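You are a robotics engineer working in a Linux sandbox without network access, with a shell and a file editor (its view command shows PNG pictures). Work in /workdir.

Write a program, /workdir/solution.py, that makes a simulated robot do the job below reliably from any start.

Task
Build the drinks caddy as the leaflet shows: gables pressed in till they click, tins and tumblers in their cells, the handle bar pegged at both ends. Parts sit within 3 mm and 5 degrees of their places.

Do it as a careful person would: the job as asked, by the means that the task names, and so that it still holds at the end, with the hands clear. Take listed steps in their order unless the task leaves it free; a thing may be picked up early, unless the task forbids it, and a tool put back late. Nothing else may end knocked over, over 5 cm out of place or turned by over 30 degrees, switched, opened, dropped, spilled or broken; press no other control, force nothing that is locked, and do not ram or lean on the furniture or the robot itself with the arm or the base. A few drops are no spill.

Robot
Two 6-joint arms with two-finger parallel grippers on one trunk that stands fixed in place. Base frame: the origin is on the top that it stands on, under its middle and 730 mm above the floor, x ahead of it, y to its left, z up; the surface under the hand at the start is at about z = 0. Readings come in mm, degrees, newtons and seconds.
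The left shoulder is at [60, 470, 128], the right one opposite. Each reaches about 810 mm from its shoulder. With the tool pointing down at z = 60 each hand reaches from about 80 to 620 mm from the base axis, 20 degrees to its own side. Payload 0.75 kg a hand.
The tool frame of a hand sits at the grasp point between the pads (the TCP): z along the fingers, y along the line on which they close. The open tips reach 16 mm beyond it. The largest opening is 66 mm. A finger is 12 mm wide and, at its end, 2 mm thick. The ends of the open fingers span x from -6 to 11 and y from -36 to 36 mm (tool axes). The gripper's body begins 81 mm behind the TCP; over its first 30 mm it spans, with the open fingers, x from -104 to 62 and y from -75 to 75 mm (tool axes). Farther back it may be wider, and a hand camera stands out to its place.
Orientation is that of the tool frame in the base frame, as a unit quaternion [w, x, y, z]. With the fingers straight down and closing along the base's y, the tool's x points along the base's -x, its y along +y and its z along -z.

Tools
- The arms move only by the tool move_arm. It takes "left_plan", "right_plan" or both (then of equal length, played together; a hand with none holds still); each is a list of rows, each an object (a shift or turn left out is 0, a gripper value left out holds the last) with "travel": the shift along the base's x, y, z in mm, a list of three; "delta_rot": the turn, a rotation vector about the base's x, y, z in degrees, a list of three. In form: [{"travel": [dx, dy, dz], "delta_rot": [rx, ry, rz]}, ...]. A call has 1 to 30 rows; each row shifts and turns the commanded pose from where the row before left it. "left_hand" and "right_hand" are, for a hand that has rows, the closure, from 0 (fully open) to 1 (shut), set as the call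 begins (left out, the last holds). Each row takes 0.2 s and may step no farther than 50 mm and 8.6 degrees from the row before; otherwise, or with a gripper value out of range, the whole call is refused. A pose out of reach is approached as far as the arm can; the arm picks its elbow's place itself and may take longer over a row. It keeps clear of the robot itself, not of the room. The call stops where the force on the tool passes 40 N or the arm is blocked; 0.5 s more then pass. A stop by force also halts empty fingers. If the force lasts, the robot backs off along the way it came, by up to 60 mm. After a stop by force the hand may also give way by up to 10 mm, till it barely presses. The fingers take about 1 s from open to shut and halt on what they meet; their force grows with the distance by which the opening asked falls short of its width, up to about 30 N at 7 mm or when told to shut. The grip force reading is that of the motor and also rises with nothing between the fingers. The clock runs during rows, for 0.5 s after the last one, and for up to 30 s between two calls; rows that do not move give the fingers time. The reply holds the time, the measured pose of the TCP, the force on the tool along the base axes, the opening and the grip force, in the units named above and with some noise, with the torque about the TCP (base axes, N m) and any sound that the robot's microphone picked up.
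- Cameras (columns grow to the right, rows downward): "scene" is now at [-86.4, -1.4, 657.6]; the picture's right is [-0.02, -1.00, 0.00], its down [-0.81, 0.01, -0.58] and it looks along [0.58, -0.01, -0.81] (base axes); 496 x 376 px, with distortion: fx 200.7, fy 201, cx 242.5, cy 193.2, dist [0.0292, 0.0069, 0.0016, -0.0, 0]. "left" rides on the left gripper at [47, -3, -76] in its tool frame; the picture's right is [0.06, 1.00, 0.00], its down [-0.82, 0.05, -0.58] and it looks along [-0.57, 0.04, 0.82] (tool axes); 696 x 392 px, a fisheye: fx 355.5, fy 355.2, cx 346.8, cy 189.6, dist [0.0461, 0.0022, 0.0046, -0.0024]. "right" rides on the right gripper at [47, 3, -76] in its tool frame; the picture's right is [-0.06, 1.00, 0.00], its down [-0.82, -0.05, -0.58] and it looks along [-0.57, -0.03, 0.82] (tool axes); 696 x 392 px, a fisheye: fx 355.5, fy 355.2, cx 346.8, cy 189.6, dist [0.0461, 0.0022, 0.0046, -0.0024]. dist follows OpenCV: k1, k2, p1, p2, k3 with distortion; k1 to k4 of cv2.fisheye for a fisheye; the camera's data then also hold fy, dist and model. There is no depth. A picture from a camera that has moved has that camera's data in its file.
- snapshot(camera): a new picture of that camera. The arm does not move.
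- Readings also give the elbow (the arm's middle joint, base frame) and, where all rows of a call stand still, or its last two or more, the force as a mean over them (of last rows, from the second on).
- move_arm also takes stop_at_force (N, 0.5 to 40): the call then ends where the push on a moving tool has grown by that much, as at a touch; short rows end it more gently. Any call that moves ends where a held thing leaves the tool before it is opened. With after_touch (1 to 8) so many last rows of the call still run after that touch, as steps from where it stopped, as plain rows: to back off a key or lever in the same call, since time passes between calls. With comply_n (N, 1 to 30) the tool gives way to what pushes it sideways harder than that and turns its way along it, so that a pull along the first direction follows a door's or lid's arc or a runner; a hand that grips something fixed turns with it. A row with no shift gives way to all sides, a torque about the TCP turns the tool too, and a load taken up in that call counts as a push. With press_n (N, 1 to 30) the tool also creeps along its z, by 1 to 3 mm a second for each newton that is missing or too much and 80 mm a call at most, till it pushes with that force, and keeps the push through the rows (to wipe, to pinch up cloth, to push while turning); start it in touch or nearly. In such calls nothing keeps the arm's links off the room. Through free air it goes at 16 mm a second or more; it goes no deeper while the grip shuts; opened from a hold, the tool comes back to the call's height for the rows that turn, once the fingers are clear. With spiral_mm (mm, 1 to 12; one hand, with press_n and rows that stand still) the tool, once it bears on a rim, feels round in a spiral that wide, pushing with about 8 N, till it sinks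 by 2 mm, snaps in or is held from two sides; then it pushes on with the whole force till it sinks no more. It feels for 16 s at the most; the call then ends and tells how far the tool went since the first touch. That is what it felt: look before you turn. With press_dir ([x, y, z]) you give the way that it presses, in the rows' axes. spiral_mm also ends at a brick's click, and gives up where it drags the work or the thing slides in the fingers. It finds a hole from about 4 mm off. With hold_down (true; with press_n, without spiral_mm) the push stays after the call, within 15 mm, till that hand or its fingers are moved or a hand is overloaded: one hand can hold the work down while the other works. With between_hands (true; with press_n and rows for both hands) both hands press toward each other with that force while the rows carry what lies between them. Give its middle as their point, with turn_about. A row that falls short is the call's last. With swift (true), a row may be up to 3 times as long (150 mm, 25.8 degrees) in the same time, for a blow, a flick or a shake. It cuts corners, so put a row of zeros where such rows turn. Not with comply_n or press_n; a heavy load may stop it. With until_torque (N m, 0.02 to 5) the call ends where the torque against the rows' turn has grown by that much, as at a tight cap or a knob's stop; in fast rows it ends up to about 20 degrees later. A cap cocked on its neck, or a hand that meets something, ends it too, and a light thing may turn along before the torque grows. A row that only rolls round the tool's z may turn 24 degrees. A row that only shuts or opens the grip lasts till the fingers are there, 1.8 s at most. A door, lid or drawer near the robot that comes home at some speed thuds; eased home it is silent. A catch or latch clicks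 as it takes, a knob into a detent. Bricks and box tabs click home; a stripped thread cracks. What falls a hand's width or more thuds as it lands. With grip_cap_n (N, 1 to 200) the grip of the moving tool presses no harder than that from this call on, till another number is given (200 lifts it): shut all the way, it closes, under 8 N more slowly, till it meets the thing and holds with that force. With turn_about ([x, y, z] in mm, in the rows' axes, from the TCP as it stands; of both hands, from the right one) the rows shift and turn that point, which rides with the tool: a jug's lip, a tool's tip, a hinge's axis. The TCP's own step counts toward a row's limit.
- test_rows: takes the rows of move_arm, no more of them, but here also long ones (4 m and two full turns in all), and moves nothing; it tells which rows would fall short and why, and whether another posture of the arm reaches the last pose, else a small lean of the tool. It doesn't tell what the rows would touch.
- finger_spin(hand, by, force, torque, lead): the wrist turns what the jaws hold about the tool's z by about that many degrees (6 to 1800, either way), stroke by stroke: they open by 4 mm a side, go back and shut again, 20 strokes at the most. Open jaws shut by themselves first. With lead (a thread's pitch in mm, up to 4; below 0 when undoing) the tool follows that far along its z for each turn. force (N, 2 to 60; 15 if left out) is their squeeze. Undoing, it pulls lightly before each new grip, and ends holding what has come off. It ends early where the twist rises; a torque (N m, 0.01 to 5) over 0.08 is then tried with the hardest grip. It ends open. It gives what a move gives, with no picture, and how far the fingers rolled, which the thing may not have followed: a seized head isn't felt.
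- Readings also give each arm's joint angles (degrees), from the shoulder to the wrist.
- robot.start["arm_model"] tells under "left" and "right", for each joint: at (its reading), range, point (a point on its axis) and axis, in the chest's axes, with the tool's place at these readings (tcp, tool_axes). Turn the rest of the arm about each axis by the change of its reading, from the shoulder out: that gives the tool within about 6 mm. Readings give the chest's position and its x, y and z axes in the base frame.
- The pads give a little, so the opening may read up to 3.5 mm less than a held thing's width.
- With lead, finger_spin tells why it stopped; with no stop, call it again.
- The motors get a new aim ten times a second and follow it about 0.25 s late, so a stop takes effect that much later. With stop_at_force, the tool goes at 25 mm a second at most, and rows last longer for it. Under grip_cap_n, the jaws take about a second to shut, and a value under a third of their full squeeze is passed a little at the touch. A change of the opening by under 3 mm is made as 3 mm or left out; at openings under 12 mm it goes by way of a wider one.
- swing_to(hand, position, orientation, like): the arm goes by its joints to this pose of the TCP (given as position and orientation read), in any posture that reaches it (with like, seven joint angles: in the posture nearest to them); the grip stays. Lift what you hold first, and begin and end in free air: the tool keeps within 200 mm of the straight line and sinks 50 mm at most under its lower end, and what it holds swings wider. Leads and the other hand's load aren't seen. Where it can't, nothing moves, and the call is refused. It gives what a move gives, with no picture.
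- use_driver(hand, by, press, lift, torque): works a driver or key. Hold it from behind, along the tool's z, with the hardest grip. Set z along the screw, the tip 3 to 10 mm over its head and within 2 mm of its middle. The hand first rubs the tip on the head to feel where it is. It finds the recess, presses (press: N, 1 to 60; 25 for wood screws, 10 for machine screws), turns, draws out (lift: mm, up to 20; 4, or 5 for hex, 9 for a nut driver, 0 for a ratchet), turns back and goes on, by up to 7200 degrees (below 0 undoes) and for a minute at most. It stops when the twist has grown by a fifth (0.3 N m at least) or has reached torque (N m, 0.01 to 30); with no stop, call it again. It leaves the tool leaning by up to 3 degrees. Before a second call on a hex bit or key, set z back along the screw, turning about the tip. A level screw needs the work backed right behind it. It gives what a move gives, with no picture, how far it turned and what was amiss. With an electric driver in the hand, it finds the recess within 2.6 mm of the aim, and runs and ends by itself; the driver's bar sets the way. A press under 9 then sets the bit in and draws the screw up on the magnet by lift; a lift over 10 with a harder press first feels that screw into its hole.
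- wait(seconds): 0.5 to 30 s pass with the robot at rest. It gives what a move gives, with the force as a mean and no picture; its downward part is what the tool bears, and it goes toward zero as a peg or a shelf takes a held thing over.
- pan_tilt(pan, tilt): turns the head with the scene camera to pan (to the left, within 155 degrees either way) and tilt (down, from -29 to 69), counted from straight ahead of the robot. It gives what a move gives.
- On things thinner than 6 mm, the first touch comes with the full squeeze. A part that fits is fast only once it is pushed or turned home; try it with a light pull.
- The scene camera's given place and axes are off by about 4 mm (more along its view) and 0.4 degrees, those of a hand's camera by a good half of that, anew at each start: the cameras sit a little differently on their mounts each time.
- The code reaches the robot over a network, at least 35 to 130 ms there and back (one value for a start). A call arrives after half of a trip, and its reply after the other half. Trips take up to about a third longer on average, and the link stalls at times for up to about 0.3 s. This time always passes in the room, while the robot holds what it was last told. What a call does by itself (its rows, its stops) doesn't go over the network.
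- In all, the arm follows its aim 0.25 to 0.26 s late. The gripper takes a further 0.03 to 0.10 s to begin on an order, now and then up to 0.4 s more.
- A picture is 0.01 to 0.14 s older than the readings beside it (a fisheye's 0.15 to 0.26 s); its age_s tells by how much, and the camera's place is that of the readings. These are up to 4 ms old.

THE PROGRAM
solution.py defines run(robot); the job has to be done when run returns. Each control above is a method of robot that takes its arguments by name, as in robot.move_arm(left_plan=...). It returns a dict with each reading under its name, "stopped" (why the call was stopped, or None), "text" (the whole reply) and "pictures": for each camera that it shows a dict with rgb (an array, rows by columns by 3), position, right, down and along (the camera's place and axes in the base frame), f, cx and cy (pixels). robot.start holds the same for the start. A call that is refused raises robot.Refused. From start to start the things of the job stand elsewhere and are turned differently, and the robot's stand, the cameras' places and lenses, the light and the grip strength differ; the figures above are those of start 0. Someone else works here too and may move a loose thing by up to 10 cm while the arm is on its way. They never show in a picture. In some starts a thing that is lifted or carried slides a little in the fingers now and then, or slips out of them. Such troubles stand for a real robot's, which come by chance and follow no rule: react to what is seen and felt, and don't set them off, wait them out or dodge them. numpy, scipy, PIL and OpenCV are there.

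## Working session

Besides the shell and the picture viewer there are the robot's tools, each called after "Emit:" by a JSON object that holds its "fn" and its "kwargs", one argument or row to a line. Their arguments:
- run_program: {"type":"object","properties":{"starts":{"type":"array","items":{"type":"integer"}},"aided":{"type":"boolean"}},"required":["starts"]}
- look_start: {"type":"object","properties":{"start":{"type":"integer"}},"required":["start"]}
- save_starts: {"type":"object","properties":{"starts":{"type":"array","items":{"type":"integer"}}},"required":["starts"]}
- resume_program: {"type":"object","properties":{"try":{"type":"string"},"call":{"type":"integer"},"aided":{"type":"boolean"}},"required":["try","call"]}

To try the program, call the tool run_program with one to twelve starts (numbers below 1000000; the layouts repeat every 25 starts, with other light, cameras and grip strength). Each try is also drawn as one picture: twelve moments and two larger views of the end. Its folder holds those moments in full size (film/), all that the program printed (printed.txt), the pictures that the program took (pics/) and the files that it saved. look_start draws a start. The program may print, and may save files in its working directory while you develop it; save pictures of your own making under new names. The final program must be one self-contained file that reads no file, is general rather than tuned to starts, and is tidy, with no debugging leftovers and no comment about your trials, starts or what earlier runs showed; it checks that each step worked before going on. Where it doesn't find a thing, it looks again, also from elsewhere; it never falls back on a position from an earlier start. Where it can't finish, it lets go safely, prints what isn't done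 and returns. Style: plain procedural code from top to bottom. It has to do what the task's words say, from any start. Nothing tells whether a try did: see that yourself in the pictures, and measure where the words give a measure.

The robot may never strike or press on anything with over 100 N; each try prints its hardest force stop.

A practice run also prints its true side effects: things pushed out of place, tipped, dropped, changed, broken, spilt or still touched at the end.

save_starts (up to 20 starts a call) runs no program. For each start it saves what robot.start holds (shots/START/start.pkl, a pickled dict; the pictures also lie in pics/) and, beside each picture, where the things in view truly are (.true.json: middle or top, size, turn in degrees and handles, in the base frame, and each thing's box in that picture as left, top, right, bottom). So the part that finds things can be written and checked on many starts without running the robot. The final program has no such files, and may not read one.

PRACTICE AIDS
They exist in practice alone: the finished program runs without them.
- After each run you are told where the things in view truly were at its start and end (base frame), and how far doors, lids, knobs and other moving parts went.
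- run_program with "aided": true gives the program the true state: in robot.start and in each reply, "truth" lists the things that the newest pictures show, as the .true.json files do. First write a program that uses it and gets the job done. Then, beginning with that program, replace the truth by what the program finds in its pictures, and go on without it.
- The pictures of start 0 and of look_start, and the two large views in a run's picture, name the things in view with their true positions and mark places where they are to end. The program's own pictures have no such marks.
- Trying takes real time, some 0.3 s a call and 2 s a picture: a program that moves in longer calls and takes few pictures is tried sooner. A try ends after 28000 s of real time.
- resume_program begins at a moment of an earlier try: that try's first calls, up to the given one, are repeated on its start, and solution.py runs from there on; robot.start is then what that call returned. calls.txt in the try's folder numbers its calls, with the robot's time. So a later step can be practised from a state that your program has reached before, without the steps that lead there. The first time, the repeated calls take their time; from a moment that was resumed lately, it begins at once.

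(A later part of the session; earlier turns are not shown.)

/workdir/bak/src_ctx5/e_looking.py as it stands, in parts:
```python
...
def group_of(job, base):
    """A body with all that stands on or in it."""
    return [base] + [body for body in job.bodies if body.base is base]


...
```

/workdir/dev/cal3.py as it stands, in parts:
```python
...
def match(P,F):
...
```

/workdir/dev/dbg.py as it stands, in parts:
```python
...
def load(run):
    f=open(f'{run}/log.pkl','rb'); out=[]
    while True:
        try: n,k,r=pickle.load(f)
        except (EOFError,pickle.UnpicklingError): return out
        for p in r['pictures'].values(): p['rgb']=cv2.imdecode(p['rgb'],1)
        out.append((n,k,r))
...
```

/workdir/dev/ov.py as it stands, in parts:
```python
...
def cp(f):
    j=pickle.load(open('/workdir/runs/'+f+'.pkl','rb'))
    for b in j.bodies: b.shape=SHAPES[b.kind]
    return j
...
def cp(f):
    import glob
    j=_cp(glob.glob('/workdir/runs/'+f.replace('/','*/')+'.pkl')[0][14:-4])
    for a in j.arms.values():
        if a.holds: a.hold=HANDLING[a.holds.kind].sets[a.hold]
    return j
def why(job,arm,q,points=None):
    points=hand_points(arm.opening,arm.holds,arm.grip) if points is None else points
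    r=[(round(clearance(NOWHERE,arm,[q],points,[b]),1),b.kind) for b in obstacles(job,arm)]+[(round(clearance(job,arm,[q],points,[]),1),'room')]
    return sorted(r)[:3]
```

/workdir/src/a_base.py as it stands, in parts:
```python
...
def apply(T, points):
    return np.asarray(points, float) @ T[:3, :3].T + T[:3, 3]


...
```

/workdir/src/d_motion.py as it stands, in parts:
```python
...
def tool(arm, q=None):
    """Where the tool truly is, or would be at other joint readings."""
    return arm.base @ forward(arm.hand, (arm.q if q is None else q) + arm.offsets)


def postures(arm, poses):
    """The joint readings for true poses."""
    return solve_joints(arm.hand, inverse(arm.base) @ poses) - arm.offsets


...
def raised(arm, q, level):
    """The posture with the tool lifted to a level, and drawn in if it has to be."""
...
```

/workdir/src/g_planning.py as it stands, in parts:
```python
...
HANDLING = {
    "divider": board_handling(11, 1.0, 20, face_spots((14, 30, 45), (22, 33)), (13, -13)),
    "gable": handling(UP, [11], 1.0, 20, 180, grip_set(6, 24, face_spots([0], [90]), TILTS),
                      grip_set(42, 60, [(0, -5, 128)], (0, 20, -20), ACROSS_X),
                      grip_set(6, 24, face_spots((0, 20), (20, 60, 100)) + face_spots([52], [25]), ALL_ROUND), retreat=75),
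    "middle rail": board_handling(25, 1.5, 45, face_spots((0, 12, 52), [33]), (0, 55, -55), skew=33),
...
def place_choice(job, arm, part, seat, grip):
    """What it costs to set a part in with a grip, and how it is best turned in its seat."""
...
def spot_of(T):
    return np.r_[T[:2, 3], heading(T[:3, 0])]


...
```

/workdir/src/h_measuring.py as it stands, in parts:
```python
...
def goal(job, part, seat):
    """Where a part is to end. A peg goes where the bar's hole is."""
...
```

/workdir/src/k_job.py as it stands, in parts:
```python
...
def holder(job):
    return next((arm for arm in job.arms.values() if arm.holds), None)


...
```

Emit:
{"fn": "run_program", "kwargs": {
  "starts": [128,130,138,140,136,134,135,137]
}}

```text
start 128: the program ran to its end; ended at 1429 s after 806 calls; force stops 1, the hardest at 40 N; side effects: none; picture: runs/045_start128/film.png
truly, at the start (base frame, mm): caddy floor middle [261.0, 191.0, 6.0], turned -124.0 degrees; divider middle [307.0, 467.0, 41.0], turned -67.0 degrees; side rail middle [155.0, -90.0, 35.0], turned -79.0 degrees; handle peg middle [395.0, -49.0, 26.0], turned 154.0 degrees; divider middle [324.0, 426.0, 41.0], turned -67.0 degrees; side rail middle [199.0, -82.0, 35.0], turned -79.0 degrees; handle peg middle [310.0, -116.0, 40.0], turned -130.0 degrees; middle rail middle [243.0, -73.0, 35.0], turned -79.0 degrees; handle bar middle [457.0, 204.0, 8.0], turned 102.0 degrees; orange powder tin middle [476.0, 465.0, 44.0], turned 164.0 degrees; steel tumbler middle [487.0, 22.0, 42.0], turned 85.0 degrees; lemon powder tin middle [487.0, 377.0, 44.0], turned -165.0 degrees; steel tumbler middle [413.0, -175.0, 42.0], turned 83.0 degrees; berry powder tin middle [472.0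, 618.0, 44.0], turned 138.0 degrees; steel tumbler middle [619.0, -127.0, 42.0], turned -111.0 degrees; gable middle [272.0, 550.0, 89.0], turned -67.0 degrees
truly, at the end (base frame, mm): caddy floor middle [221.0, 151.0, 6.0], turned -180.0 degrees; divider middle [254.0, 152.0, 32.0], turned -179.0 degrees; side rail middle [221.0, 85.0, 37.0], turned 0.0 degrees; handle peg middle [111.0, 150.0, 148.0], turned -136.0 degrees; divider middle [187.0, 151.0, 32.0], turned -179.0 degrees; side rail middle [220.0, 217.0, 37.0], turned 1.0 degrees; handle peg middle [334.0, 153.0, 148.0], turned -88.0 degrees; middle rail middle [221.0, 151.0, 37.0], turned -179.0 degrees; handle bar middle [222.0, 151.0, 140.0], turned -179.0 degrees; orange powder tin middle [154.0, 184.0, 56.0], turned 66.0 degrees; steel tumbler middle [288.0, 119.0, 54.0], turned 167.0 degrees; lemon powder tin middle [221.0, 185.0, 56.0], turned 57.0 degrees; steel tumbler middle [220.0, 119.0, 54.0], turned 161.0 degrees; berry powder tin middle [286.0, 185.0, 56.0], turned -166.0 degrees; steel tumbler middle [156.0, 118.0, 54.0], turned -5.0 degrees; gable middle [121.0, 150.0, 80.0], turned -179.0 degrees
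Trying again: the floor is not where it was.
Trying again: the tumbler does not go home.
Trying again: the tumbler is off its place.
Trying again: the tumbler is off its place.
Trying again: the tumbler is off its place.
BUILT

start 130: the program ran to its end; ended at 1324 s after 688 calls; force stops 0; side effects: none; picture: runs/045_start130/film.png
truly, at the start (base frame, mm): caddy floor middle [263.0, 2.0, 6.0], turned 1.0 degrees; divider middle [165.0, 247.0, 41.0], turned -66.0 degrees; side rail middle [210.0, -261.0, 35.0], turned -97.0 degrees; handle peg middle [352.0, -249.0, 40.0], turned 83.0 degrees; divider middle [184.0, 206.0, 41.0], turned -66.0 degrees; side rail middle [254.0, -267.0, 35.0], turned -97.0 degrees; handle peg middle [305.0, -403.0, 26.0], turned 176.0 degrees; middle rail middle [299.0, -272.0, 35.0], turned -97.0 degrees; handle bar middle [418.0, -42.0, 8.0], turned -95.0 degrees; orange powder tin middle [330.0, 212.0, 44.0], turned -76.0 degrees; steel tumbler middle [491.0, -187.0, 42.0], turned 90.0 degrees; lemon powder tin middle [407.0, 221.0, 44.0], turned -96.0 degrees; steel tumbler middle [496.0, -278.0, 42.0], turned -127.0 degrees; berry powder tin middle [407.0, 324.0, 44.0], turned -31.0 degrees; steel tumbler middle [461.0, -449.0, 42.0], turned -74.0 degrees; gable middle [128.0, 329.0, 89.0], turned -66.0 degrees
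truly, at the end (base frame, mm): caddy floor middle [251.0, 3.0, 6.0], turned 68.0 degrees; divider middle [263.0, 33.0, 32.0], turned 68.0 degrees; side rail middle [190.0, 28.0, 37.0], turned -112.0 degrees; handle peg middle [209.0, -100.0, 148.0], turned -173.0 degrees; divider middle [238.0, -28.0, 32.0], turned 68.0 degrees; side rail middle [312.0, -23.0, 37.0], turned -112.0 degrees; handle peg middle [292.0, 106.0, 148.0], turned -47.0 degrees; middle rail middle [251.0, 2.0, 37.0], turned -112.0 degrees; handle bar middle [251.0, 3.0, 140.0], turned -112.0 degrees; orange powder tin middle [196.0, -47.0, 56.0], turned -174.0 degrees; steel tumbler middle [307.0, 51.0, 54.0], turned 116.0 degrees; lemon powder tin middle [220.0, 15.0, 56.0], turned 60.0 degrees; steel tumbler middle [281.0, -9.0, 54.0], turned -8.0 degrees; berry powder tin middle [245.0, 77.0, 56.0], turned -30.0 degrees; steel tumbler middle [256.0, -71.0, 54.0], turned 180.0 degrees; gable middle [213.0, -90.0, 80.0], turned -112.0 degrees
Trying again: the gable has slid in the fingers.
Trying again: the tumbler is off its place.
Trying again: the tumbler has slid in the fingers.
BUILT

start 138: the program ran to its end; ended at 1329 s after 711 calls; force stops 0; side effects: none; picture: runs/045_start138/film.png
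truly, at the start (base frame, mm): caddy floor middle [235.0, 75.0, 6.0], turned -107.0 degrees; divider middle [283.0, 332.0, 41.0], turned -106.0 degrees; side rail middle [128.0, -218.0, 35.0], turned -77.0 degrees; handle peg middle [269.0, -128.0, 18.0], turned -136.0 degrees; divider middle [271.0, 289.0, 41.0], turned -106.0 degrees; side rail middle [171.0, -208.0, 35.0], turned -77.0 degrees; handle peg middle [236.0, -170.0, 18.0], turned -169.0 degrees; middle rail middle [215.0, -197.0, 35.0], turned -77.0 degrees; handle bar middle [434.0, 72.0, 8.0], turned 97.0 degrees; orange powder tin middle [462.0, 380.0, 44.0], turned 166.0 degrees; steel tumbler middle [408.0, -149.0, 42.0], turned 46.0 degrees; lemon powder tin middle [466.0, 263.0, 44.0], turned 171.0 degrees; steel tumbler middle [506.0, -206.0, 42.0], turned -42.0 degrees; berry powder tin middle [404.0, 593.0, 44.0], turned -24.0 degrees; steel tumbler middle [362.0, -328.0, 42.0], turned 125.0 degrees; gable middle [309.0, 418.0, 89.0], turned -106.0 degrees
truly, at the end (base frame, mm): caddy floor middle [216.0, 60.0, 6.0], turned -118.0 degrees; divider middle [200.0, 31.0, 32.0], turned -118.0 degrees; side rail middle [157.0, 91.0, 37.0], turned -118.0 degrees; handle peg middle [164.0, -39.0, 148.0], turned 166.0 degrees; divider middle [231.0, 89.0, 32.0], turned -118.0 degrees; side rail middle [274.0, 30.0, 37.0], turned -118.0 degrees; handle peg middle [267.0, 159.0, 148.0], turned 137.0 degrees; middle rail middle [215.0, 60.0, 37.0], turned -118.0 degrees; handle bar middle [215.0, 59.0, 140.0], turned 62.0 degrees; orange powder tin middle [156.0, 16.0, 56.0], turned 147.0 degrees; steel tumbler middle [244.0, 46.0, 54.0], turned 89.0 degrees; lemon powder tin middle [185.0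, 77.0, 56.0], turned 30.0 degrees; steel tumbler middle [277.0, 103.0, 54.0], turned 61.0 degrees; berry powder tin middle [215.0, 134.0, 56.0], turned 48.0 degrees; steel tumbler middle [216.0, -13.0, 54.0], turned 11.0 degrees; gable middle [169.0, -28.0, 80.0], turned 62.0 degrees
Trying again: the orange tin is off its place.
BUILT

start 140: the program ran to its end; ended at 1430 s after 771 calls; force stops 0; side effects: none; picture: runs/045_start140/film.png
truly, at the start (base frame, mm): caddy floor middle [224.0, 24.0, 6.0], turned -4.0 degrees; divider middle [253.0, 247.0, 41.0], turned -110.0 degrees; side rail middle [152.0, -266.0, 35.0], turned -74.0 degrees; handle peg middle [278.0, -199.0, 40.0], turned 106.0 degrees; divider middle [237.0, 205.0, 41.0], turned -110.0 degrees; side rail middle [195.0, -254.0, 35.0], turned -74.0 degrees; handle peg middle [295.0, -257.0, 40.0], turned 106.0 degrees; middle rail middle [238.0, -242.0, 35.0], turned -74.0 degrees; handle bar middle [485.0, 25.0, 8.0], turned -86.0 degrees; orange powder tin middle [496.0, 292.0, 44.0], turned 3.0 degrees; steel tumbler middle [408.0, -73.0, 42.0], turned -168.0 degrees; lemon powder tin middle [404.0, 159.0, 44.0], turned 118.0 degrees; steel tumbler middle [434.0, -210.0, 42.0], turned -94.0 degrees; berry powder tin middle [453.0, 408.0, 44.0], turned -135.0 degrees; steel tumbler middle [566.0, -328.0, 42.0], turned -70.0 degrees; gable middle [284.0, 332.0, 89.0], turned -110.0 degrees
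truly, at the end (base frame, mm): caddy floor middle [205.0, -8.0, 6.0], turned 62.0 degrees; divider middle [221.0, 21.0, 32.0], turned 62.0 degrees; side rail middle [147.0, 23.0, 37.0], turned -118.0 degrees; handle peg middle [151.0, -107.0, 148.0], turned 27.0 degrees; divider middle [189.0, -38.0, 32.0], turned -118.0 degrees; side rail middle [263.0, -40.0, 37.0], turned -118.0 degrees; handle peg middle [259.0, 89.0, 148.0], turned -161.0 degrees; middle rail middle [205.0, -8.0, 37.0], turned -118.0 degrees; handle bar middle [205.0, -9.0, 140.0], turned -119.0 degrees; orange powder tin middle [145.0, -50.0, 56.0], turned -64.0 degrees; steel tumbler middle [202.0, -82.0, 54.0], turned -50.0 degrees; lemon powder tin middle [176.0, 8.0, 56.0], turned -9.0 degrees; steel tumbler middle [234.0, -23.0, 54.0], turned 43.0 degrees; berry powder tin middle [207.0, 66.0, 56.0], turned -159.0 degrees; steel tumbler middle [265.0, 35.0, 54.0], turned -31.0 degrees; gable middle [252.0, 79.0, 80.0], turned -118.0 degrees
Trying again: the middle rail has slid in the fingers.
Trying again: the middle rail has slid in the fingers.
Trying again: the caddy is not where it was.
Trying again: the side rail has slid in the fingers.
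Trying again: the berry tin is off its place.
BUILT

start 136: the program ran to its end; ended at 1493 s after 787 calls; force stops 0; side effects: none; picture: runs/045_start136/film.png
truly, at the start (base frame, mm): caddy floor middle [178.0, -13.0, 6.0], turned -103.0 degrees; divider middle [203.0, 224.0, 41.0], turned -115.0 degrees; side rail middle [212.0, -336.0, 35.0], turned -55.0 degrees; handle peg middle [310.0, -232.0, 40.0], turned 125.0 degrees; divider middle [184.0, 184.0, 41.0], turned -115.0 degrees; side rail middle [249.0, -310.0, 35.0], turned -55.0 degrees; handle peg middle [311.0, -284.0, 33.0], turned 66.0 degrees; middle rail middle [285.0, -286.0, 35.0], turned -55.0 degrees; handle bar middle [410.0, 18.0, 8.0], turned -139.0 degrees; orange powder tin middle [369.0, 304.0, 44.0], turned -38.0 degrees; steel tumbler middle [450.0, -184.0, 42.0], turned -74.0 degrees; lemon powder tin middle [355.0, 196.0, 44.0], turned 105.0 degrees; steel tumbler middle [566.0, -283.0, 42.0], turned -161.0 degrees; berry powder tin middle [392.0, 437.0, 44.0], turned -14.0 degrees; steel tumbler middle [522.0, -391.0, 42.0], turned -20.0 degrees; gable middle [242.0, 306.0, 89.0], turned -115.0 degrees
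truly, at the end (base frame, mm): caddy floor middle [207.0, -2.0, 6.0], turned -101.0 degrees; divider middle [214.0, 31.0, 32.0], turned -100.0 degrees; side rail middle [273.0, -14.0, 37.0], turned -101.0 degrees; handle peg middle [227.0, 106.0, 148.0], turned 96.0 degrees; divider middle [202.0, -34.0, 32.0], turned -100.0 degrees; side rail middle [143.0, 11.0, 37.0], turned -101.0 degrees; handle peg middle [187.0, -113.0, 148.0], turned 80.0 degrees; middle rail middle [208.0, -1.0, 37.0], turned -101.0 degrees; handle bar middle [207.0, -4.0, 140.0], turned -100.0 degrees; orange powder tin middle [164.0, -61.0, 56.0], turned -23.0 degrees; steel tumbler middle [240.0, -7.0, 54.0], turned -51.0 degrees; lemon powder tin middle [176.0, 3.0, 56.0], turned 90.0 degrees; steel tumbler middle [251.0, 58.0, 54.0], turned -96.0 degrees; berry powder tin middle [188.0, 70.0, 56.0], turned -74.0 degrees; steel tumbler middle [228.0, -72.0, 54.0], turned 138.0 degrees; gable middle [189.0, -99.0, 80.0], turned 79.0 degrees
Trying again: the gable has slid in the fingers.
Trying again: the gable has slid in the fingers.
Trying again: a pose is out of the left arm's reach.
Trying again: the tumbler is off its place.
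Trying again: a pose is out of the right arm's reach.
Trying again: the peg is gone from its place.
BUILT

start 134: the program ran to its end; ended at 1563 s after 800 calls; force stops 0; side effects: none; picture: runs/045_start134/film.png
truly, at the start (base frame, mm): caddy floor middle [218.0, 201.0, 6.0], turned 40.0 degrees; divider middle [255.0, 426.0, 41.0], turned -88.0 degrees; side rail middle [130.0, -86.0, 35.0], turned -88.0 degrees; handle peg middle [253.0, -27.0, 18.0], turned 155.0 degrees; divider middle [257.0, 381.0, 41.0], turned -88.0 degrees; side rail middle [175.0, -84.0, 35.0], turned -88.0 degrees; handle peg middle [323.0, -189.0, 26.0], turned 180.0 degrees; middle rail middle [220.0, -83.0, 35.0], turned -88.0 degrees; handle bar middle [403.0, 199.0, 8.0], turned -95.0 degrees; orange powder tin middle [492.0, 504.0, 44.0], turned 49.0 degrees; steel tumbler middle [484.0, 144.0, 42.0], turned 168.0 degrees; lemon powder tin middle [425.0, 410.0, 44.0], turned -109.0 degrees; steel tumbler middle [430.0, -127.0, 42.0], turned 178.0 degrees; berry powder tin middle [348.0, 605.0, 44.0], turned 111.0 degrees; steel tumbler middle [474.0, -236.0, 42.0], turned 127.0 degrees; gable middle [251.0, 521.0, 89.0], turned -88.0 degrees
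truly, at the end (base frame, mm): caddy floor middle [214.0, 183.0, 6.0], turned 58.0 degrees; divider middle [232.0, 211.0, 32.0], turned -122.0 degrees; side rail middle [270.0, 147.0, 37.0], turned -122.0 degrees; handle peg middle [273.0, 276.0, 148.0], turned 137.0 degrees; divider middle [196.0, 155.0, 32.0], turned -122.0 degrees; side rail middle [158.0, 218.0, 37.0], turned 58.0 degrees; handle peg middle [154.0, 87.0, 148.0], turned 147.0 degrees; middle rail middle [214.0, 183.0, 37.0], turned 57.0 degrees; handle bar middle [213.0, 181.0, 140.0], turned -122.0 degrees; orange powder tin middle [150.0, 145.0, 56.0], turned -6.0 degrees; steel tumbler middle [207.0, 110.0, 54.0], turned 63.0 degrees; lemon powder tin middle [186.0, 200.0, 56.0], turned 12.0 degrees; steel tumbler middle [242.0, 164.0, 54.0], turned -114.0 degrees; berry powder tin middle [222.0, 258.0, 56.0], turned -122.0 degrees; steel tumbler middle [278.0, 220.0, 54.0], turned 156.0 degrees; gable middle [267.0, 267.0, 80.0], turned -122.0 degrees
Trying again: no arm can get at the bar.
Trying again: the tumbler is off its place.
Trying again: the peg has turned in the fingers.
Trying again: the peg has turned in the fingers.
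BUILT

start 135: the program ran to its end; ended at 1345 s after 721 calls; force stops 0; side effects: none; picture: runs/045_start135/film.png
truly, at the start (base frame, mm): caddy floor middle [261.0, 24.0, 6.0], turned -84.0 degrees; divider middle [185.0, 247.0, 41.0], turned -116.0 degrees; side rail middle [189.0, -277.0, 35.0], turned -92.0 degrees; handle peg middle [351.0, -245.0, 26.0], turned 164.0 degrees; divider middle [166.0, 206.0, 41.0], turned -116.0 degrees; side rail middle [234.0, -278.0, 35.0], turned -92.0 degrees; handle peg middle [328.0, -311.0, 40.0], turned 88.0 degrees; middle rail middle [279.0, -279.0, 35.0], turned -92.0 degrees; handle bar middle [445.0, -13.0, 8.0], turned -66.0 degrees; orange powder tin middle [429.0, 262.0, 44.0], turned 104.0 degrees; steel tumbler middle [413.0, -195.0, 42.0], turned 127.0 degrees; lemon powder tin middle [402.0, 172.0, 44.0], turned 88.0 degrees; steel tumbler middle [415.0, -295.0, 42.0], turned 135.0 degrees; berry powder tin middle [315.0, 437.0, 44.0], turned -48.0 degrees; steel tumbler middle [476.0, -384.0, 42.0], turned -150.0 degrees; gable middle [224.0, 328.0, 89.0], turned -116.0 degrees
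truly, at the end (base frame, mm): caddy floor middle [251.0, -5.0, 6.0], turned -119.0 degrees; divider middle [235.0, -34.0, 32.0], turned 61.0 degrees; side rail middle [194.0, 27.0, 37.0], turned -119.0 degrees; handle peg middle [198.0, -103.0, 148.0], turned -158.0 degrees; divider middle [267.0, 24.0, 32.0], turned 61.0 degrees; side rail middle [309.0, -37.0, 37.0], turned -119.0 degrees; handle peg middle [305.0, 92.0, 148.0], turned -168.0 degrees; middle rail middle [252.0, -5.0, 37.0], turned -119.0 degrees; handle bar middle [251.0, -5.0, 140.0], turned -119.0 degrees; orange powder tin middle [191.0, -49.0, 56.0], turned 97.0 degrees; steel tumbler middle [313.0, 36.0, 54.0], turned 121.0 degrees; lemon powder tin middle [221.0, 11.0, 56.0], turned -23.0 degrees; steel tumbler middle [248.0, -79.0, 54.0], turned -113.0 degrees; berry powder tin middle [254.0, 69.0, 56.0], turned 76.0 degrees; steel tumbler middle [280.0, -20.0, 54.0], turned 86.0 degrees; gable middle [299.0, 82.0, 80.0], turned 61.0 degrees
Trying again: the peg is gone from its place.
BUILT

start 137: the program ran to its end; ended at 623 s after 301 calls; force stops 0; side effects: none; picture: runs/045_start137/film.png
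truly, at the start (base frame, mm): caddy floor middle [317.0, 87.0, 6.0], turned -1.0 degrees; divider middle [268.0, 308.0, 41.0], turned -88.0 degrees; side rail middle [98.0, -161.0, 35.0], turned -92.0 degrees; handle peg middle [240.0, -78.0, 18.0], turned 89.0 degrees; divider middle [269.0, 263.0, 41.0], turned -88.0 degrees; side rail middle [143.0, -162.0, 35.0], turned -92.0 degrees; handle peg middle [393.0, -231.0, 26.0], turned 157.0 degrees; middle rail middle [188.0, -164.0, 35.0], turned -92.0 degrees; handle bar middle [488.0, 68.0, 8.0], turned 94.0 degrees; orange powder tin middle [435.0, 337.0, 44.0], turned 80.0 degrees; steel tumbler middle [344.0, -105.0, 42.0], turned 154.0 degrees; lemon powder tin middle [403.0, 251.0, 44.0], turned 112.0 degrees; steel tumbler middle [501.0, -196.0, 42.0], turned 132.0 degrees; berry powder tin middle [400.0, 568.0, 44.0], turned 47.0 degrees; steel tumbler middle [583.0, -303.0, 42.0], turned 83.0 degrees; gable middle [265.0, 398.0, 89.0], turned -88.0 degrees
truly, at the end (base frame, mm): caddy floor middle [198.0, 82.0, 6.0], turned 79.0 degrees; divider middle [204.0, 115.0, 32.0], turned 79.0 degrees; side rail middle [263.0, 70.0, 37.0], turned -101.0 degrees; handle peg middle [240.0, -78.0, 18.0], turned 89.0 degrees; divider middle [191.0, 50.0, 32.0], turned -101.0 degrees; side rail middle [353.0, -237.0, 25.0], turned -110.0 degrees; handle peg middle [393.0, -231.0, 26.0], turned 157.0 degrees; middle rail middle [198.0, 83.0, 37.0], turned -101.0 degrees; handle bar middle [488.0, 68.0, 8.0], turned 94.0 degrees; orange powder tin middle [435.0, 337.0, 44.0], turned 80.0 degrees; steel tumbler middle [344.0, -105.0, 42.0], turned 154.0 degrees; lemon powder tin middle [403.0, 251.0, 44.0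], turned 112.0 degrees; steel tumbler middle [501.0, -196.0, 42.0], turned 132.0 degrees; berry powder tin middle [400.0, 568.0, 44.0], turned 47.0 degrees; steel tumbler middle [583.0, -303.0, 42.0], turned 83.0 degrees; gable middle [217.0, 180.0, 80.0], turned -101.0 degrees
Trying again: the right arm finds no free way.
Trying again: the right arm finds no free way.
Trying again: the right arm finds no free way.
Trying again: the right arm finds no free way.
Trying again: the right arm finds no free way.
FAILED NoWay('the right arm finds no free way')
```

```bash
cd /workdir && ./tl 045_start137 "TROUBLE" 9 26 | cut -c1-160; grep checkpoint runs/045_start137/log.txt | tail -7 | tr '\n' ' '; tail -12 runs/045_start137/log.txt | cut -c1-120; echo; ./tl 045_start128 "TROUBLE tumbler" 44 62 | cut -c1-130 | grep -v "fit "
```

```text
[269 552] after [193 81 79]
[269 552] ==== side rail
[269 552] plan (right, 51) 0.1s
[271 557] fit 81 confirm ra:46 si:75 all:56 err 1.2 firm 0.49
[273 560] fit 82 confirm ra:34 si:86 all:48 err 1.3 firm 0.34
[273 560] fit 83 confirm ra:26 si:86 all:42 err 1.3 firm 0.02
[273 560] grasp side rail right 6 [139.6 -161.5 10.4] lean 0 tool [0 0 -1]
[278 572] got [-0.3 0 0.7 0 0.1 0 ] 4.8
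[280 580] TROUBLE side rail the right arm finds no free way [set_in, arrive, reach, travel]
[280 580] ==== side rail
[280 580] TROUBLE side rail the right arm finds no free way [set_in, arrive, reach, travel]
[280 580] ==== side rail
[280 580] TROUBLE side rail the right arm finds no free way [set_in, arrive, reach, travel]
[285 593] ==== side rail
[285 593] plan (right, 47) 0.0s
[287 596] fit 84 confirm si:92 all:92 err 1.1 firm 0.91
[289 600] fit 85 confirm si:67 all:67 err 0.2 firm 0.45
[289 600] grasp side rail right 6 [345.9 -227.5 2 ] lean 0 tool [0 -0 -1]
[294 608] got [0.3 0 0.2 0 0 0 ] 4.8
[295 610] TROUBLE side rail the right arm finds no free way [set_in, arrive, reach, travel]
[295 610] ==== side rail
[295 610] TROUBLE side rail the right arm finds no free way [set_in, arrive, reach, travel]
[295 610] ==== side rail
[295 610] TROUBLE side rail the right arm finds no free way [set_in, arrive, reach, travel]
[295 610] Traceback (most recent call last):
<run_path>.NoWay: the right arm finds no free way
[269 552] checkpoint 269 [280 580] checkpoint 280 [280 580] checkpoint 280 [280 580] checkpoint 280 [295 610] checkpoint 295 [295 610] checkpoint 295 [295 610] checkpoint 295     ~~~~~^^^^^^^^^^^^^^^^^^^^^^^^^^^^^^^^^^^^^^^^^^^^^^^^^^^^^^^^^^^^^^^^^^^^^^^
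  File "solution.py", line 1164, in reach
    travel(job, arm, target, winding=True, **options)
    ~~~~~~^^^^^^^^^^^^^^^^^^^^^^^^^^^^^^^^^^^^^^^^^^^
  File "solution.py", line 1089, in travel
    if follow(job, arm, route(job, arm, goal, winding), 2, **options)["stopped"]:
                        ~~~~~^^^^^^^^^^^^^^^^^^^^^^^^^
  File "solution.py", line 1081, in route
    raise NoWay(f"the {arm.hand} arm finds no free way")
<run_path>.NoWay: the right arm finds no free way

[301 623] cpu 106.61532716

[505 918] at -1.5 [4.5 -0.3 6 -0.7 -0.8 0.5] [0.7 3.9 8.6]
[507 918] held moved [0.1 0 -0 0.1 -0 -0 ] floor [-0.3 -0.1 -0.3] 
[508 920] at 5 [2.2 3.1 6.2 -0.1 0 0.4] [1 5.4 2.7]
[509 921] at 7 [0.5 2 7.3 0.2 0.2 0 ] [-4.9 -11.5 -3.4]
[511 921] held moved [-0.3 -0.1 0.1 -0 0.1 -0 ] floor [0.7 -0.1 0.3] 
[512 923] at 3 [2.5 0.7 4.9 -0.2 -0.4 0.3] [0.6 4.8 7.8]
[513 925] at -1.5 [2.7 -1.1 4.5 -0.7 -0.5 0.2] [0.1 4.5 8.3]
[514 927] bear [-0 -0 -5] [4 -1.7 3.9 -1.2 -0.5 0.3] [-0.7 1.5 11.3]
[515 930] bear [-0 -0 -10] [4.2 -1.3 2.8 -1.8 -0.5 1.1] [-0.5 3.8 16.2]
[516 932] bear [0 0 0] [4 -2 3 -2.1 -0.4 1.3] [-0.4 -0.1 6.1]
[518 932] held moved [0.4 0 -0.1 0.1 -0.1 0 ] floor [-0.3 0 -0.1] 
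[519 935] at 5 [-0.3 -2.2 5.6 -0.3 -0.1 0 ] [-3 -6.2 -1.2]
[520 936] at 7 [-1 -0.5 6 0.2 0.2 -0.1] [3.3 5.7 -3.7]
[522 936] held moved [-0 0 0 -0.1 0 -0 ] floor [0.1 0 0.2] 
[523 938] at 3 [0.6 -0.9 4.7 -0.3 -0.3 0.2] [5.7 11.9 -0.6]
[524 939] at -1.5 [2.1 -0.1 3.9 -0.6 -0.3 0.2] [0.3 0.3 8.6]
[525 942] bear [-0 -0 -5] [4.1 0.6 3.1 -1.4 -0.4 0.8] [0.6 2 12.5]
[526 944] bear [-0 -0 -10] [3.4 0.6 2.8 -1.7 -0.3 1.2] [-2.1 -0.8 16 ]
[527 947] bear [-0 -0 -15] [3.5 0.1 2.4 -2.1 -0.2 1.3] [1.6 6.8 23.9]
[528 949] bear [-0 -0 -20] [3.6 -0.5 2.1 -2.5 -0.2 1.4] [0.6 4.5 27.9]
[529 952] bear [0 0 0] [3.9 -1.2 2.4 -2.8 -0.4 1.5] [1 1.3 6.1]
[531 952] held moved [-0.1 -0 0 -0 0.1 0 ] floor [-0.3 0.2 -0.4] 
[532 955] at 5 [-0.1 0.9 3.9 0.2 0.1 -0.1] [-3.1 -8.4 -0.3]
[533 956] at 7 [-1.7 0 4.5 0.3 0.3 -0.2] [-2.9 -5 -5.3]
[535 956] held moved [0.2 0.1 -0.1 -0.1 -0 -0 ] floor [0.5 0 0.3] 
[536 957] at 3 [0.5 -1.6 4.3 -0.4 -0.2 0 ] [5.2 11.2 1.4]
[537 959] at -1.5 [1.6 -0.7 3.4 -0.6 -0.2 0.1] [-2.7 -4.5 6.8]
[538 961] bear [-0 -0 -5] [4.7 0.5 2.5 -1.3 -0.4 0.7] [1.8 5.2 13.3]
[539 964] bear [-0 -0 -10] [4.7 0.4 2.4 -1.5 -0.5 1 ] [0.2 4.9 18.5]
[540 967] bear [-0 -0 -15] [4 0.5 2 -1.9 -0.4 1.2] [1.7 5.1 22.6]
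[541 969] bear [-0 -0 -20] [4.1 -0.2 1.6 -2.3 -0.2 1.3] [-0.7 -2.5 24.9]
[542 972] bear [-0 -0 -25] [4 0 1.5 -2.3 -0.2 1.4] [0.9 4.6 31.4]
[543 974] STOP stopped in row 8 (right hand): the force on the tool passed its limit at 40 N (the readings are from after the stop
[543 974] bear [-0 -0 -30] [3.7 -0.7 1.6 -2.6 -0.2 1.6] [1.1 0.8 -0.3]
[544 976] bear [0 0 0] [3.7 -0.7 1.6 -2.6 -0.2 1.6] [0.6 0.6 0.4]
[546 976] held moved [-0.3 0 -0.2 -0.5 0.1 -0.1] floor [-0.5 -0.1 -0.4] 
[547 979] at 5 [-0.9 0.6 2.5 -0.1 0.1 0.2] [-1.1 -0.8 -6.4]
[547 979] TROUBLE tumbler the tumbler does not go home [set_in, bring_home]
[547 979] ==== tumbler
[551 982] held moved [-0.1 -0.1 0 0 0 0 ] floor [0.2 -0.2 0.1] 
[552 984] at 7 [-0.5 0.1 4.5 -0 -0 0.1] [-0.5 0.8 -5.2]
[554 984] held moved [-0 -0.1 -0 0.1 0 0 ] floor [-0 0.2 0.1] 
[555 986] at 3 [0.6 -2.2 8.5 -0.4 -0.2 -0.1] [-4.8 -12.2 -1.8]
[556 988] at -1.5 [3.8 1.1 1.9 -0.2 -0.5 0.3] [-0.4 0.7 8.9]
[558 988] held moved [-0.1 -0 -0 0 -0 0 ] floor [-0.2 -0 -0.3] 
[559 995] at 5 [-1.9 2.3 2.3 0.4 0.4 -0 ] [1.5 5.3 -3.2]
[560 996] at 7 [-1.5 2.2 3.8 0.4 0.5 0.1] [-1.3 -1.9 -4.4]
[562 996] held moved [0.1 0 0 -0 0 -0 ] floor [0.1 -0 0.1] 
[563 997] at 3 [0.6 -0.1 5.6 0.1 -0.1 -0.2] [3.8 8.7 0 ]
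[564 999] at -1.5 [0.4 -1.2 3 -0.5 -0.3 0.2] [0.5 1.3 9.1]
[565 1002] bear [-0 -0 -5] [1.2 -1.5 2.5 -0.8 -0.5 0.6] [-2.6 -2.6 10.8]
```

```bash
cd /workdir && ./tl 045_start128 "TROUBLE tumbler" 66 24 | cut -c1-130; cat dev/fz.py | head -20
```

```text
[475 871] ==== tumbler
[475 871] plan (right, 92) 1.6s
[477 877] fit 150 confirm tu:70 all:70 err 0.9 firm 0.42
[479 880] fit 151 confirm tu:77 all:77 err 0.8 firm 0.51
[479 880] grasp tumbler right 53 [618.4 -129.5 -2 ] lean 0 tool [0.69 0.14 -0.71]
[484 887] got [-0.3 -0.5 -0.2 -0.1 0.1 0 ] 51.8
[487 895] fit 152 check_caddy all:60 err 0.8 firm 0.42
[490 900] fit 153 confirm all:79 err 1.5 firm 0.62
[490 900] fit 154 check_swing tu:77 all:77 err 0.6 firm 0.63
[493 903] fit 155 measure_hold tu:77 all:79 err 1.1 firm 0.64
[493 903] held moved [-0.7 0.1 -0.4 0.3 -0 0.4] floor [1.2 1.8 -0.1] 
[494 905] at 91 [-1 0.7 93.2 -0.1 -0.1 0.1] [-4.9 -10.6 -1.9]
[495 907] at 58 [0.9 -1.3 60.1 -0.2 -0.1 -0 ] [2.2 1.6 3.8]
[497 907] fit 156 measure_hold tu:76 all:77 err 2.0 firm 0.54
[497 907] held moved [0.2 0.1 -0.1 -0.2 0.1 -0.1] floor [-0.2 0.1 -0.1] 
[498 909] at 54.5 [1 -0.6 57 0.1 -0 0.1] [0.2 -0.4 1.7]
[499 911] at 52 [0.6 0.4 49.4 0.1 -0.1 -0.1] [3.8 7.7 1.8]
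[500 912] at 44 [-0.3 0.1 42.3 0.1 0.1 -0.2] [0.2 3 2.3]
[501 914] at 7 [-0.2 -0.9 8.1 -0.1 -0.3 0.1] [0.7 2.7 5 ]
[503 914] fit 157 measure_hold tu:82 all:80 err 2.4 firm 0.49
[503 914] held moved [0.6 0.1 -0.1 -0 -0 -0 ] floor [-0 -0.8 1 ] 
[504 917] at 3 [1.9 -0.6 6.5 -0.2 -0.5 0.1] [-0.1 0.3 6.5]
[505 918] at -1.5 [4.5 -0.3 6 -0.7 -0.8 0.5] [0.7 3.9 8.6]
[507 918] fit 158 measure_hold tu:84 all:79 err 1.4 firm 0.54
"""crops of fit overlays round the marks of the named colour: fz.py RUN n.view:x,y ..."""
import sys,glob,cv2,numpy as np
sys.path.insert(0,'/workdir/dev'); from dbg import sheet
run=glob.glob('/workdir/runs/'+sys.argv[1]+'*')[0]; ims=[]; S=150; sc=1.0
for n in sys.argv[2:]:
    if n[0]=='s': sc=float(n[1:]); continue
    if n[0]=='w': S=int(n[1:]); continue
    for f in sorted(glob.glob(run+'/fits/%03d_*.jpg'%int(n.split('.')[0]))):
        if '.' in n and f.split('/')[-1].split('_')[1]!=n.split('.')[1]: continue
        im=cv2.imread(f)[...,::-1].copy()
        try: x,y=np.load(f[:-4]+'.npy').astype(int)
        except Exception: x,y=696,392
        x=int(np.clip(x,S,im.shape[1]-S)); y=int(np.clip(y,S,im.shape[0]-S))
        im=im[y-S:y+S,x-S:x+S].copy(); cv2.putText(im,f.split('/')[-1][:5],(5,20),0,0.7,(255,255,0),2); ims.append(im)
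sheet(ims,min(4,len(ims)),'fs',sc)
```

```bash
cd /workdir && python dev/fz.py 045_start128 158 w330 s0.8; cat > /tmp/p4.py <<'EOF'
import sys; sys.path.insert(0,'/workdir/dev')
from ov import *
job=cp('045_start137/cp_295'); job.failed_picks=[]
arm=holder(job); part=arm.holds; seat=job.plan.seat
seat=seat@place_choice(job,arm,part,seat,arm.grip).turn; grip=arm.grip
before = goal(job, part, seat) @ HANDLING[part.kind].arrival
top = max(apply(body.T, body.shape.corners)[:, 2].max() for body in group_of(job, job.floor))
level = (before @ grip)[2, 3] + top + 15 - apply(before, part.shape.corners)[:, 2].min()
q0=postures(arm, before @ grip); q=raised(arm,q0,level)
print(level,tool(arm,q0)[:3,3],q0,tool(arm,q)[:3,3],q,arm.q,tool(arm)[:3,3],spot_of(job.floor.T),job.margin,tool(job.arms['left'])[:3,3])
print(why(job,arm,q0),why(job,arm,q),why(job,arm,arm.q))
EOF
python /tmp/p4.py; grep -n "def reach(" -A14 src/e_looking.py
```

```text
220.07643194069584 [126.4   84.22 127.02] [82.84 47.51 35.27  0.38 96.41  2.84] [120.46  34.58 220.08] [ 82.85  34.51  40.8    0.38 103.88   2.84] [ 39.66   7.66 108.31   0.23  63.97 -26.61] [ 341.41 -235.91   88.02] [193.17  81.15  79.04] 15 [287.21 420.03 330.19]
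[(np.float64(11.7), 'post'), (np.float64(19.8), 'divider'), (np.float64(19.9), 'divider')] [(np.float64(-13.4), 'post'), (30.0, 'bar'), (30.0, 'berry tin')] [(np.float64(16.9), 'tumbler'), (30.0, 'bar'), (30.0, 'berry tin')]
58:def reach(job, arm, target, **options):
59-    """Takes the tool to a pose, with the other arm out of the way."""
60-    make_way(job, arm, [target])
61-    try:
62-        travel(job, arm, target, **options)
63-    except NoWay:
64-        park(job, job.arms[OTHER[arm.hand]])
65-        travel(job, arm, target, winding=True, **options)
66-
67-
68-def free_viewpoints(job, arm, choices, cost, avoided=()):
69-    """Those of some viewpoints at which an arm is clear of all things, the cheapest first."""
70-    points, bodies = hand_points(FULL_OPENING), fixed_obstacles(job, []) + list(avoided)
71-    return (choice for choice in sorted(choices, key=cost) if clearance(job, arm, [choice.q], points, bodies) >= job.margin)
72-
```

View /workdir/v/fs.png

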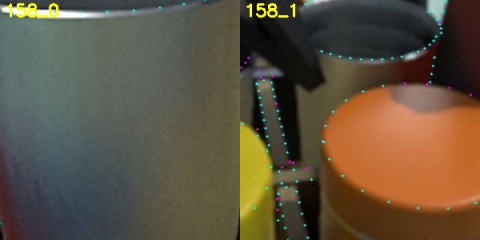

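```bash
cd /workdir && for r in 128 130 138 140 136 134; do echo "== $r"; grep -n "off its place" runs/045_start$r/log.txt | cut -d: -f1 | while read n; do head -$n runs/045_start$r/log.txt | grep -E "  at -1.5|held moved|seats" | tail -3 | sed -e 's/  */ /g' -e 's/\[ /[/g' -e "s/'//g" | cut -c1-230; done; done; ./tl 045_start134 "TROUBLE" 4 12;  ./tl 045_start134 "TROUBLE peg" 12 40 | cut -c1-120
```

```text
== 128
[572 1011] seats [(tum, [0.6, 0.7, 0.6])]
[581 1036] seats [(ora, [0.2, 0.6, -0.0]), (lem, [0.4, 0.7, -0.2]), (ber, [-0.2, 0.3, -0.1]), (tum, [5.6, 5.3, 0.4]), (tum, [1.1, -1.7, 0.5]), (tum, [0.3, 0.4, 0.2])]
[581 1036] TROUBLE bar the tumbler is off its place [review, check_seats, check_seats]
[601 1063] held moved [-0. 0. 0.1 -0.1 -0. 0.1] floor [-0.2 0.2 0.1] 
[608 1074] seats [(tum, [-2.1, -2.8, 1.2])]
[608 1074] TROUBLE tumbler the tumbler is off its place [check_seats, check_seats]
[630 1100] seats [(tum, [-0.9, 0.2, 0.6])]
[638 1118] seats [(ora, [0.3, 0.2, -0.0]), (lem, [0.2, 0.5, -0.1]), (ber, [-0.5, 0.0, -0.3]), (tum, [-0.9, 0.4, 0.5]), (tum, [1.3, -1.6, 1.2]), (tum, [0.9, 0.4, 0.1])]
[638 1118] TROUBLE bar the tumbler is off its place [review, check_seats, check_seats]
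== 130
[492 969] held moved [0.1 -0. -0.2 0.2 0.9 -0.1] floor [0. -0. -0.] 
[500 987] seats [(tum, [2.5, 2.2, 0.9])]
[500 987] TROUBLE tumbler the tumbler is off its place [check_seats, check_seats]
== 138
[339 648] held moved [0.1 0.1 -0.2 0. -0.4 -0.1] floor [0.2 -0.1 0.2] 
[347 667] seats [(ora, [2.4, -0.7, -0.3])]
[347 667] TROUBLE orange tin the orange tin is off its place [check_seats, check_seats]
== 140
[587 1076] seats [(tum, [1.6, 0.5, 0.5])]
[600 1113] seats [(ora, [0.1, 0.7, -0.1]), (lem, [-0.1, 0.2, -0.2]), (ber, [-2.4, -0.7, 0.0]), (tum, [-0.4, 0.7, 0.0]), (tum, [0.0, -0.0, 0.0]), (tum, [2.1, 0.9, 0.4])]
[600 1113] TROUBLE bar the berry tin is off its place [review, check_seats, check_seats]
== 136
[554 1020] held moved [0.2 -0. -0.1 0.5 -0.2 0. ] floor [-0.1 0. 0.5] 
[561 1034] seats [(tum, [2.7, -2.8, 1.2])]
[561 1034] TROUBLE tumbler the tumbler is off its place [check_seats, check_seats]
== 134
[558 1048] seats [(ora, [-1.4, -0.1, -0.3]), (lem, [-0.9, -0.5, -0.5]), (ber, [-0.3, 0.3, -0.5]), (tum, [0.4, 0.4, 0.6]), (tum, [0.9, -0.4, 0.2]), (tum, [-0.3, -1.0, 0.5])]
[583 1121] seats [(ora, [-0.6, 0.5, -0.1]), (lem, [0.4, -0.4, -0.1]), (ber, [1.4, 1.0, -0.1]), (tum, [1.3, -0.8, 0.5]), (tum, [0.8, -0.4, 0.1]), (tum, [-2.0, -2.2, 0.9])]
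[583 1121] TROUBLE bar the tumbler is off its place [review, check_seats, check_seats]
[558 1048] fit 169 shows_in_seat all:80 err 0.4 firm 0.76
[558 1048] fit 170 shows_in_seat all:80 err 0.5 firm 0.76
[558 1048] seats [(ora, [-1.4, -0.1, -0.3]), (lem, [-0.9, -0.5, -0.5]), (ber, [-0.3, 0.3, -0.5]), (tum, [0.4, 0.4, 0.6]), (tum, [0.9, -0.4, 0.2]), (tu
[558 1048] plan None 0.0s
[558 1048] TROUBLE bar no arm can get at the bar [pick_up]
[562 1060] patch [405 207 8] bar (([398., 206., 10]), ([-0., -0., 1]))
[562 1060] ==== bar
[564 1078] fit 171 confirm all:69 err 1.1 firm 0.61
[566 1082] fit 172 confirm all:73 err 1.2 firm 0.47
[566 1082] grasp gable left 6 [290 144.1 16.2] lean 0 tool [0 -0 -1]
[571 1090] got [-0.4 0 0.6 0 -0.1 0 ] 5.0
[575 1100] fit 173 confirm all:79 err 3.3 firm 0.69
[753 1455] fit 242 measure_bar ba:89 all:89 err 0.1 firm 0.76
[753 1455] bar -0.4 -> -0.7
[753 1455] held moved [0.3 0.2 -0.1 -0.4 0.3 -0.3] floor [0.4 0 0.4] 
[754 1457] at 30.5 [-0.1 0.1 30.6 0 -0 -0.2] [-1.5 -10 -1.6]
[755 1458] at 28 [-0.2 0.8 26 0 0 0.2] [0.1 -1.4 1.3]
[756 1460] at 20 [-0.3 -0.4 20.4 0.1 0.1 0 ] [1.1 2.7 3.8]
[757 1463] at -1.5 [1 -1.1 0 0.1 -0 -0.3] [1.5 6.7 9.8]
[759 1463] fit 243 measure_hold pe:47 all:83 err 1.0 firm 0.09
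[759 1463] fit 244 find_in_fingers pe:70 all:70 err 1.5 firm 0.65
[759 1463] fit 245 measure_bar ba:79 all:79 err 0.1 firm 0.47
[759 1463] bar -0.7 -> -0.3
[760 1471] at 46 [-1 -0.8 46.5 -0.2 -0.2 -0.3] [-3.2 -18.2 -9.4]
[760 1471] TROUBLE peg the peg has turned in the fingers [set_in, bring_home, measure_hold, measure_hold]
[760 1471] ==== peg
[763 1479] fit 246 check_caddy all:80 err 1.5 firm 0.74
[766 1486] fit 247 confirm all:83 err 1.3 firm 0.77
[766 1486] fit 248 check_swing pe:47 all:47 err 0.5 firm 0.18
[769 1489] fit 249 measure_hold pe:65 all:81 err 1.5 firm 0.32
[769 1489] fit 250 measure_bar ba:88 all:88 err 0.3 firm 0.69
[769 1489] bar -0.3 -> -1.4
[769 1489] TROUBLE peg the peg has turned in the fingers [set_in, arrive, measure_hold, measure_hold]
[769 1489] ==== peg
[772 1506] fit 251 check_caddy all:80 err 1.5 firm 0.74
[775 1515] fit 252 confirm all:83 err 1.2 firm 0.79
[775 1515] fit 253 check_swing pe:73 all:73 err 0.5 firm 0.09
[778 1517] fit 254 measure_hold pe:76 all:81 err 1.2 firm 0.51
[778 1517] fit 255 measure_bar ba:82 all:82 err 0.4 firm 0.54
[778 1517] bar -1.4 -> -2.8
[778 1517] held moved [-0.6 -0 0.2 -0.2 -0.9 -0.2] floor [1.5 1.9 0 ] 
[779 1519] at 42 [0.4 0.1 42.3 -0.1 0.1 -0.1] [3.3 15.8 4.5]
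[780 1520] at 34 [-0.4 -0.1 34.7 -0.1 -0.1 -0.1] [3.2 16.4 4.3]
[782 1520] fit 256 measure_hold pe:66 all:81 err 1.3 firm 0.38
[782 1520] fit 257 measure_bar ba:88 all:88 err 0.2 firm 0.79
[782 1520] bar -2.8 -> -2.4
[782 1520] held moved [0.4 0 -0.1 -0.1 1 -0.2] floor [0.2 0.5 0.1] 
[783 1523] at 30.5 [-1.5 0 30.6 0.3 0.2 0.1] [-3.3 -13 -5 ]
[784 1524] at 28 [-0.3 -0.1 26.8 -0.2 -0.1 0.1] [-0.7 -2.4 1.8]
[785 1526] at 20 [-0.2 -0.2 20.1 -0.2 0 0 ] [-0.6 0 2.9]
[786 1528] at -1.5 [-0 -0.2 0 -0.1 -0.1 0.1] [0.8 3.4 6.4]
[788 1528] fit 258 measure_hold pe:60 all:82 err 0.9 firm 0.39
```

```bash
cd /workdir && cat > /tmp/r1.py <<'EOF'
import sys,glob,re,pickle,numpy as np
np.set_printoptions(suppress=True,precision=1,linewidth=200)
def calls(run):
    f=open(run+'/log.pkl','rb'); out=[]
    while True:
        try: n,k,r=pickle.load(f)
        except Exception: return out
        if n!='note': r.pop('pictures',None); out.append((n,k,r))
rows=[]
for run in sorted(glob.glob('/workdir/runs/04[235]_*')):
    C=calls(run); L=open(run+'/log.txt').read().split('\n'); kind=None; last=None
    for i,l in enumerate(L):
        if '====' in l: kind=l.split('==== ')[1]; last=None
        m=re.match(r'\[(\d+) \d+\]\s+at -1.5 \[(.*?)\]',l)
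        if m and ('tin' in kind or kind=='tumbler'): last=[int(m[1]),np.array(m[2].split(),float)]
        m=re.match(r'\[(\d+) \d+\]\s+held moved \[(.*?)\] floor \[(.*?)\]',l)
        if m and last: last.append(int(m[1]))
        m=re.match(r"\[(\d+) \d+\] seats \[\('...', \[(.*?)\]\)\]$",l)
        if m and last and len(last)>2:
            n=last[-1]; n0=last[0]
            k=C[n+1][1]; h='left' if 'left_plan' in k else 'right'
            if h+'_hand' not in k: last=None; continue
            p0=[c for c in C[:n+1] if 'left_position' in c[2]][-1][2]; p1=C[n+1][2]
            d=np.array(p1[h+'_position'])-p0[h+'_position']; s=np.array(m[2].split(','),float)
            rows.append((kind=='tumbler',np.hypot(*last[1][:2]),np.hypot(*d[:2]),d[2],np.hypot(*s[:2]),d[:2]@s[:2]/max(.01,np.hypot(*s[:2])))); last=None
R=np.array(rows); np.save('/tmp/R.npy',R)
for t in (0,1):
    r=R[R[:,0]==t]; print(t,len(r),'rms before,armmove,dz,after',np.sqrt((r[:,1:5]**2).mean(0)).round(2),'corr',np.corrcoef(r[:,1:5].T)[3].round(2))
print(R[R[:,4]>1.9])
EOF
python /tmp/r1.py
```

```text
0 87 rms before,armmove,dz,after [0.9 0.6 0.8 1.2] corr [0.2 0.1 0.1 1. ]
1 93 rms before,armmove,dz,after [1.4 0.8 1.7 1.4] corr [ 0.2 -0.1  0.1  1. ]
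[[ 1.   0.1  0.5 -0.1  2.8 -0.3]
 [ 1.   2.5  0.9 -1.2  1.9 -0.6]
 [ 0.   0.6  0.2 -0.2  2.5 -0.1]
 [ 0.   1.1  0.6 -0.2  3.   0.4]
 [ 1.   2.6  0.2  0.1  2.7  0.2]
 [ 1.   1.2  0.1  0.1  4.3  0.1]
 [ 0.   1.7  0.7 -0.2  2.   0.7]
 [ 1.   1.6  0.6 -3.4  3.  -0.3]
 [ 1.   1.3  0.3 -0.2  2.3 -0.1]
 [ 1.   0.8  0.   0.   3.5  0. ]
 [ 1.   1.8  0.9 -4.   3.3 -0.7]
 [ 0.   0.7  0.5 -0.5  2.   0.5]
 [ 1.   0.9  0.1  0.1  3.9 -0.1]
 [ 0.   0.6  0.9 -0.1  2.5  0.7]]
```

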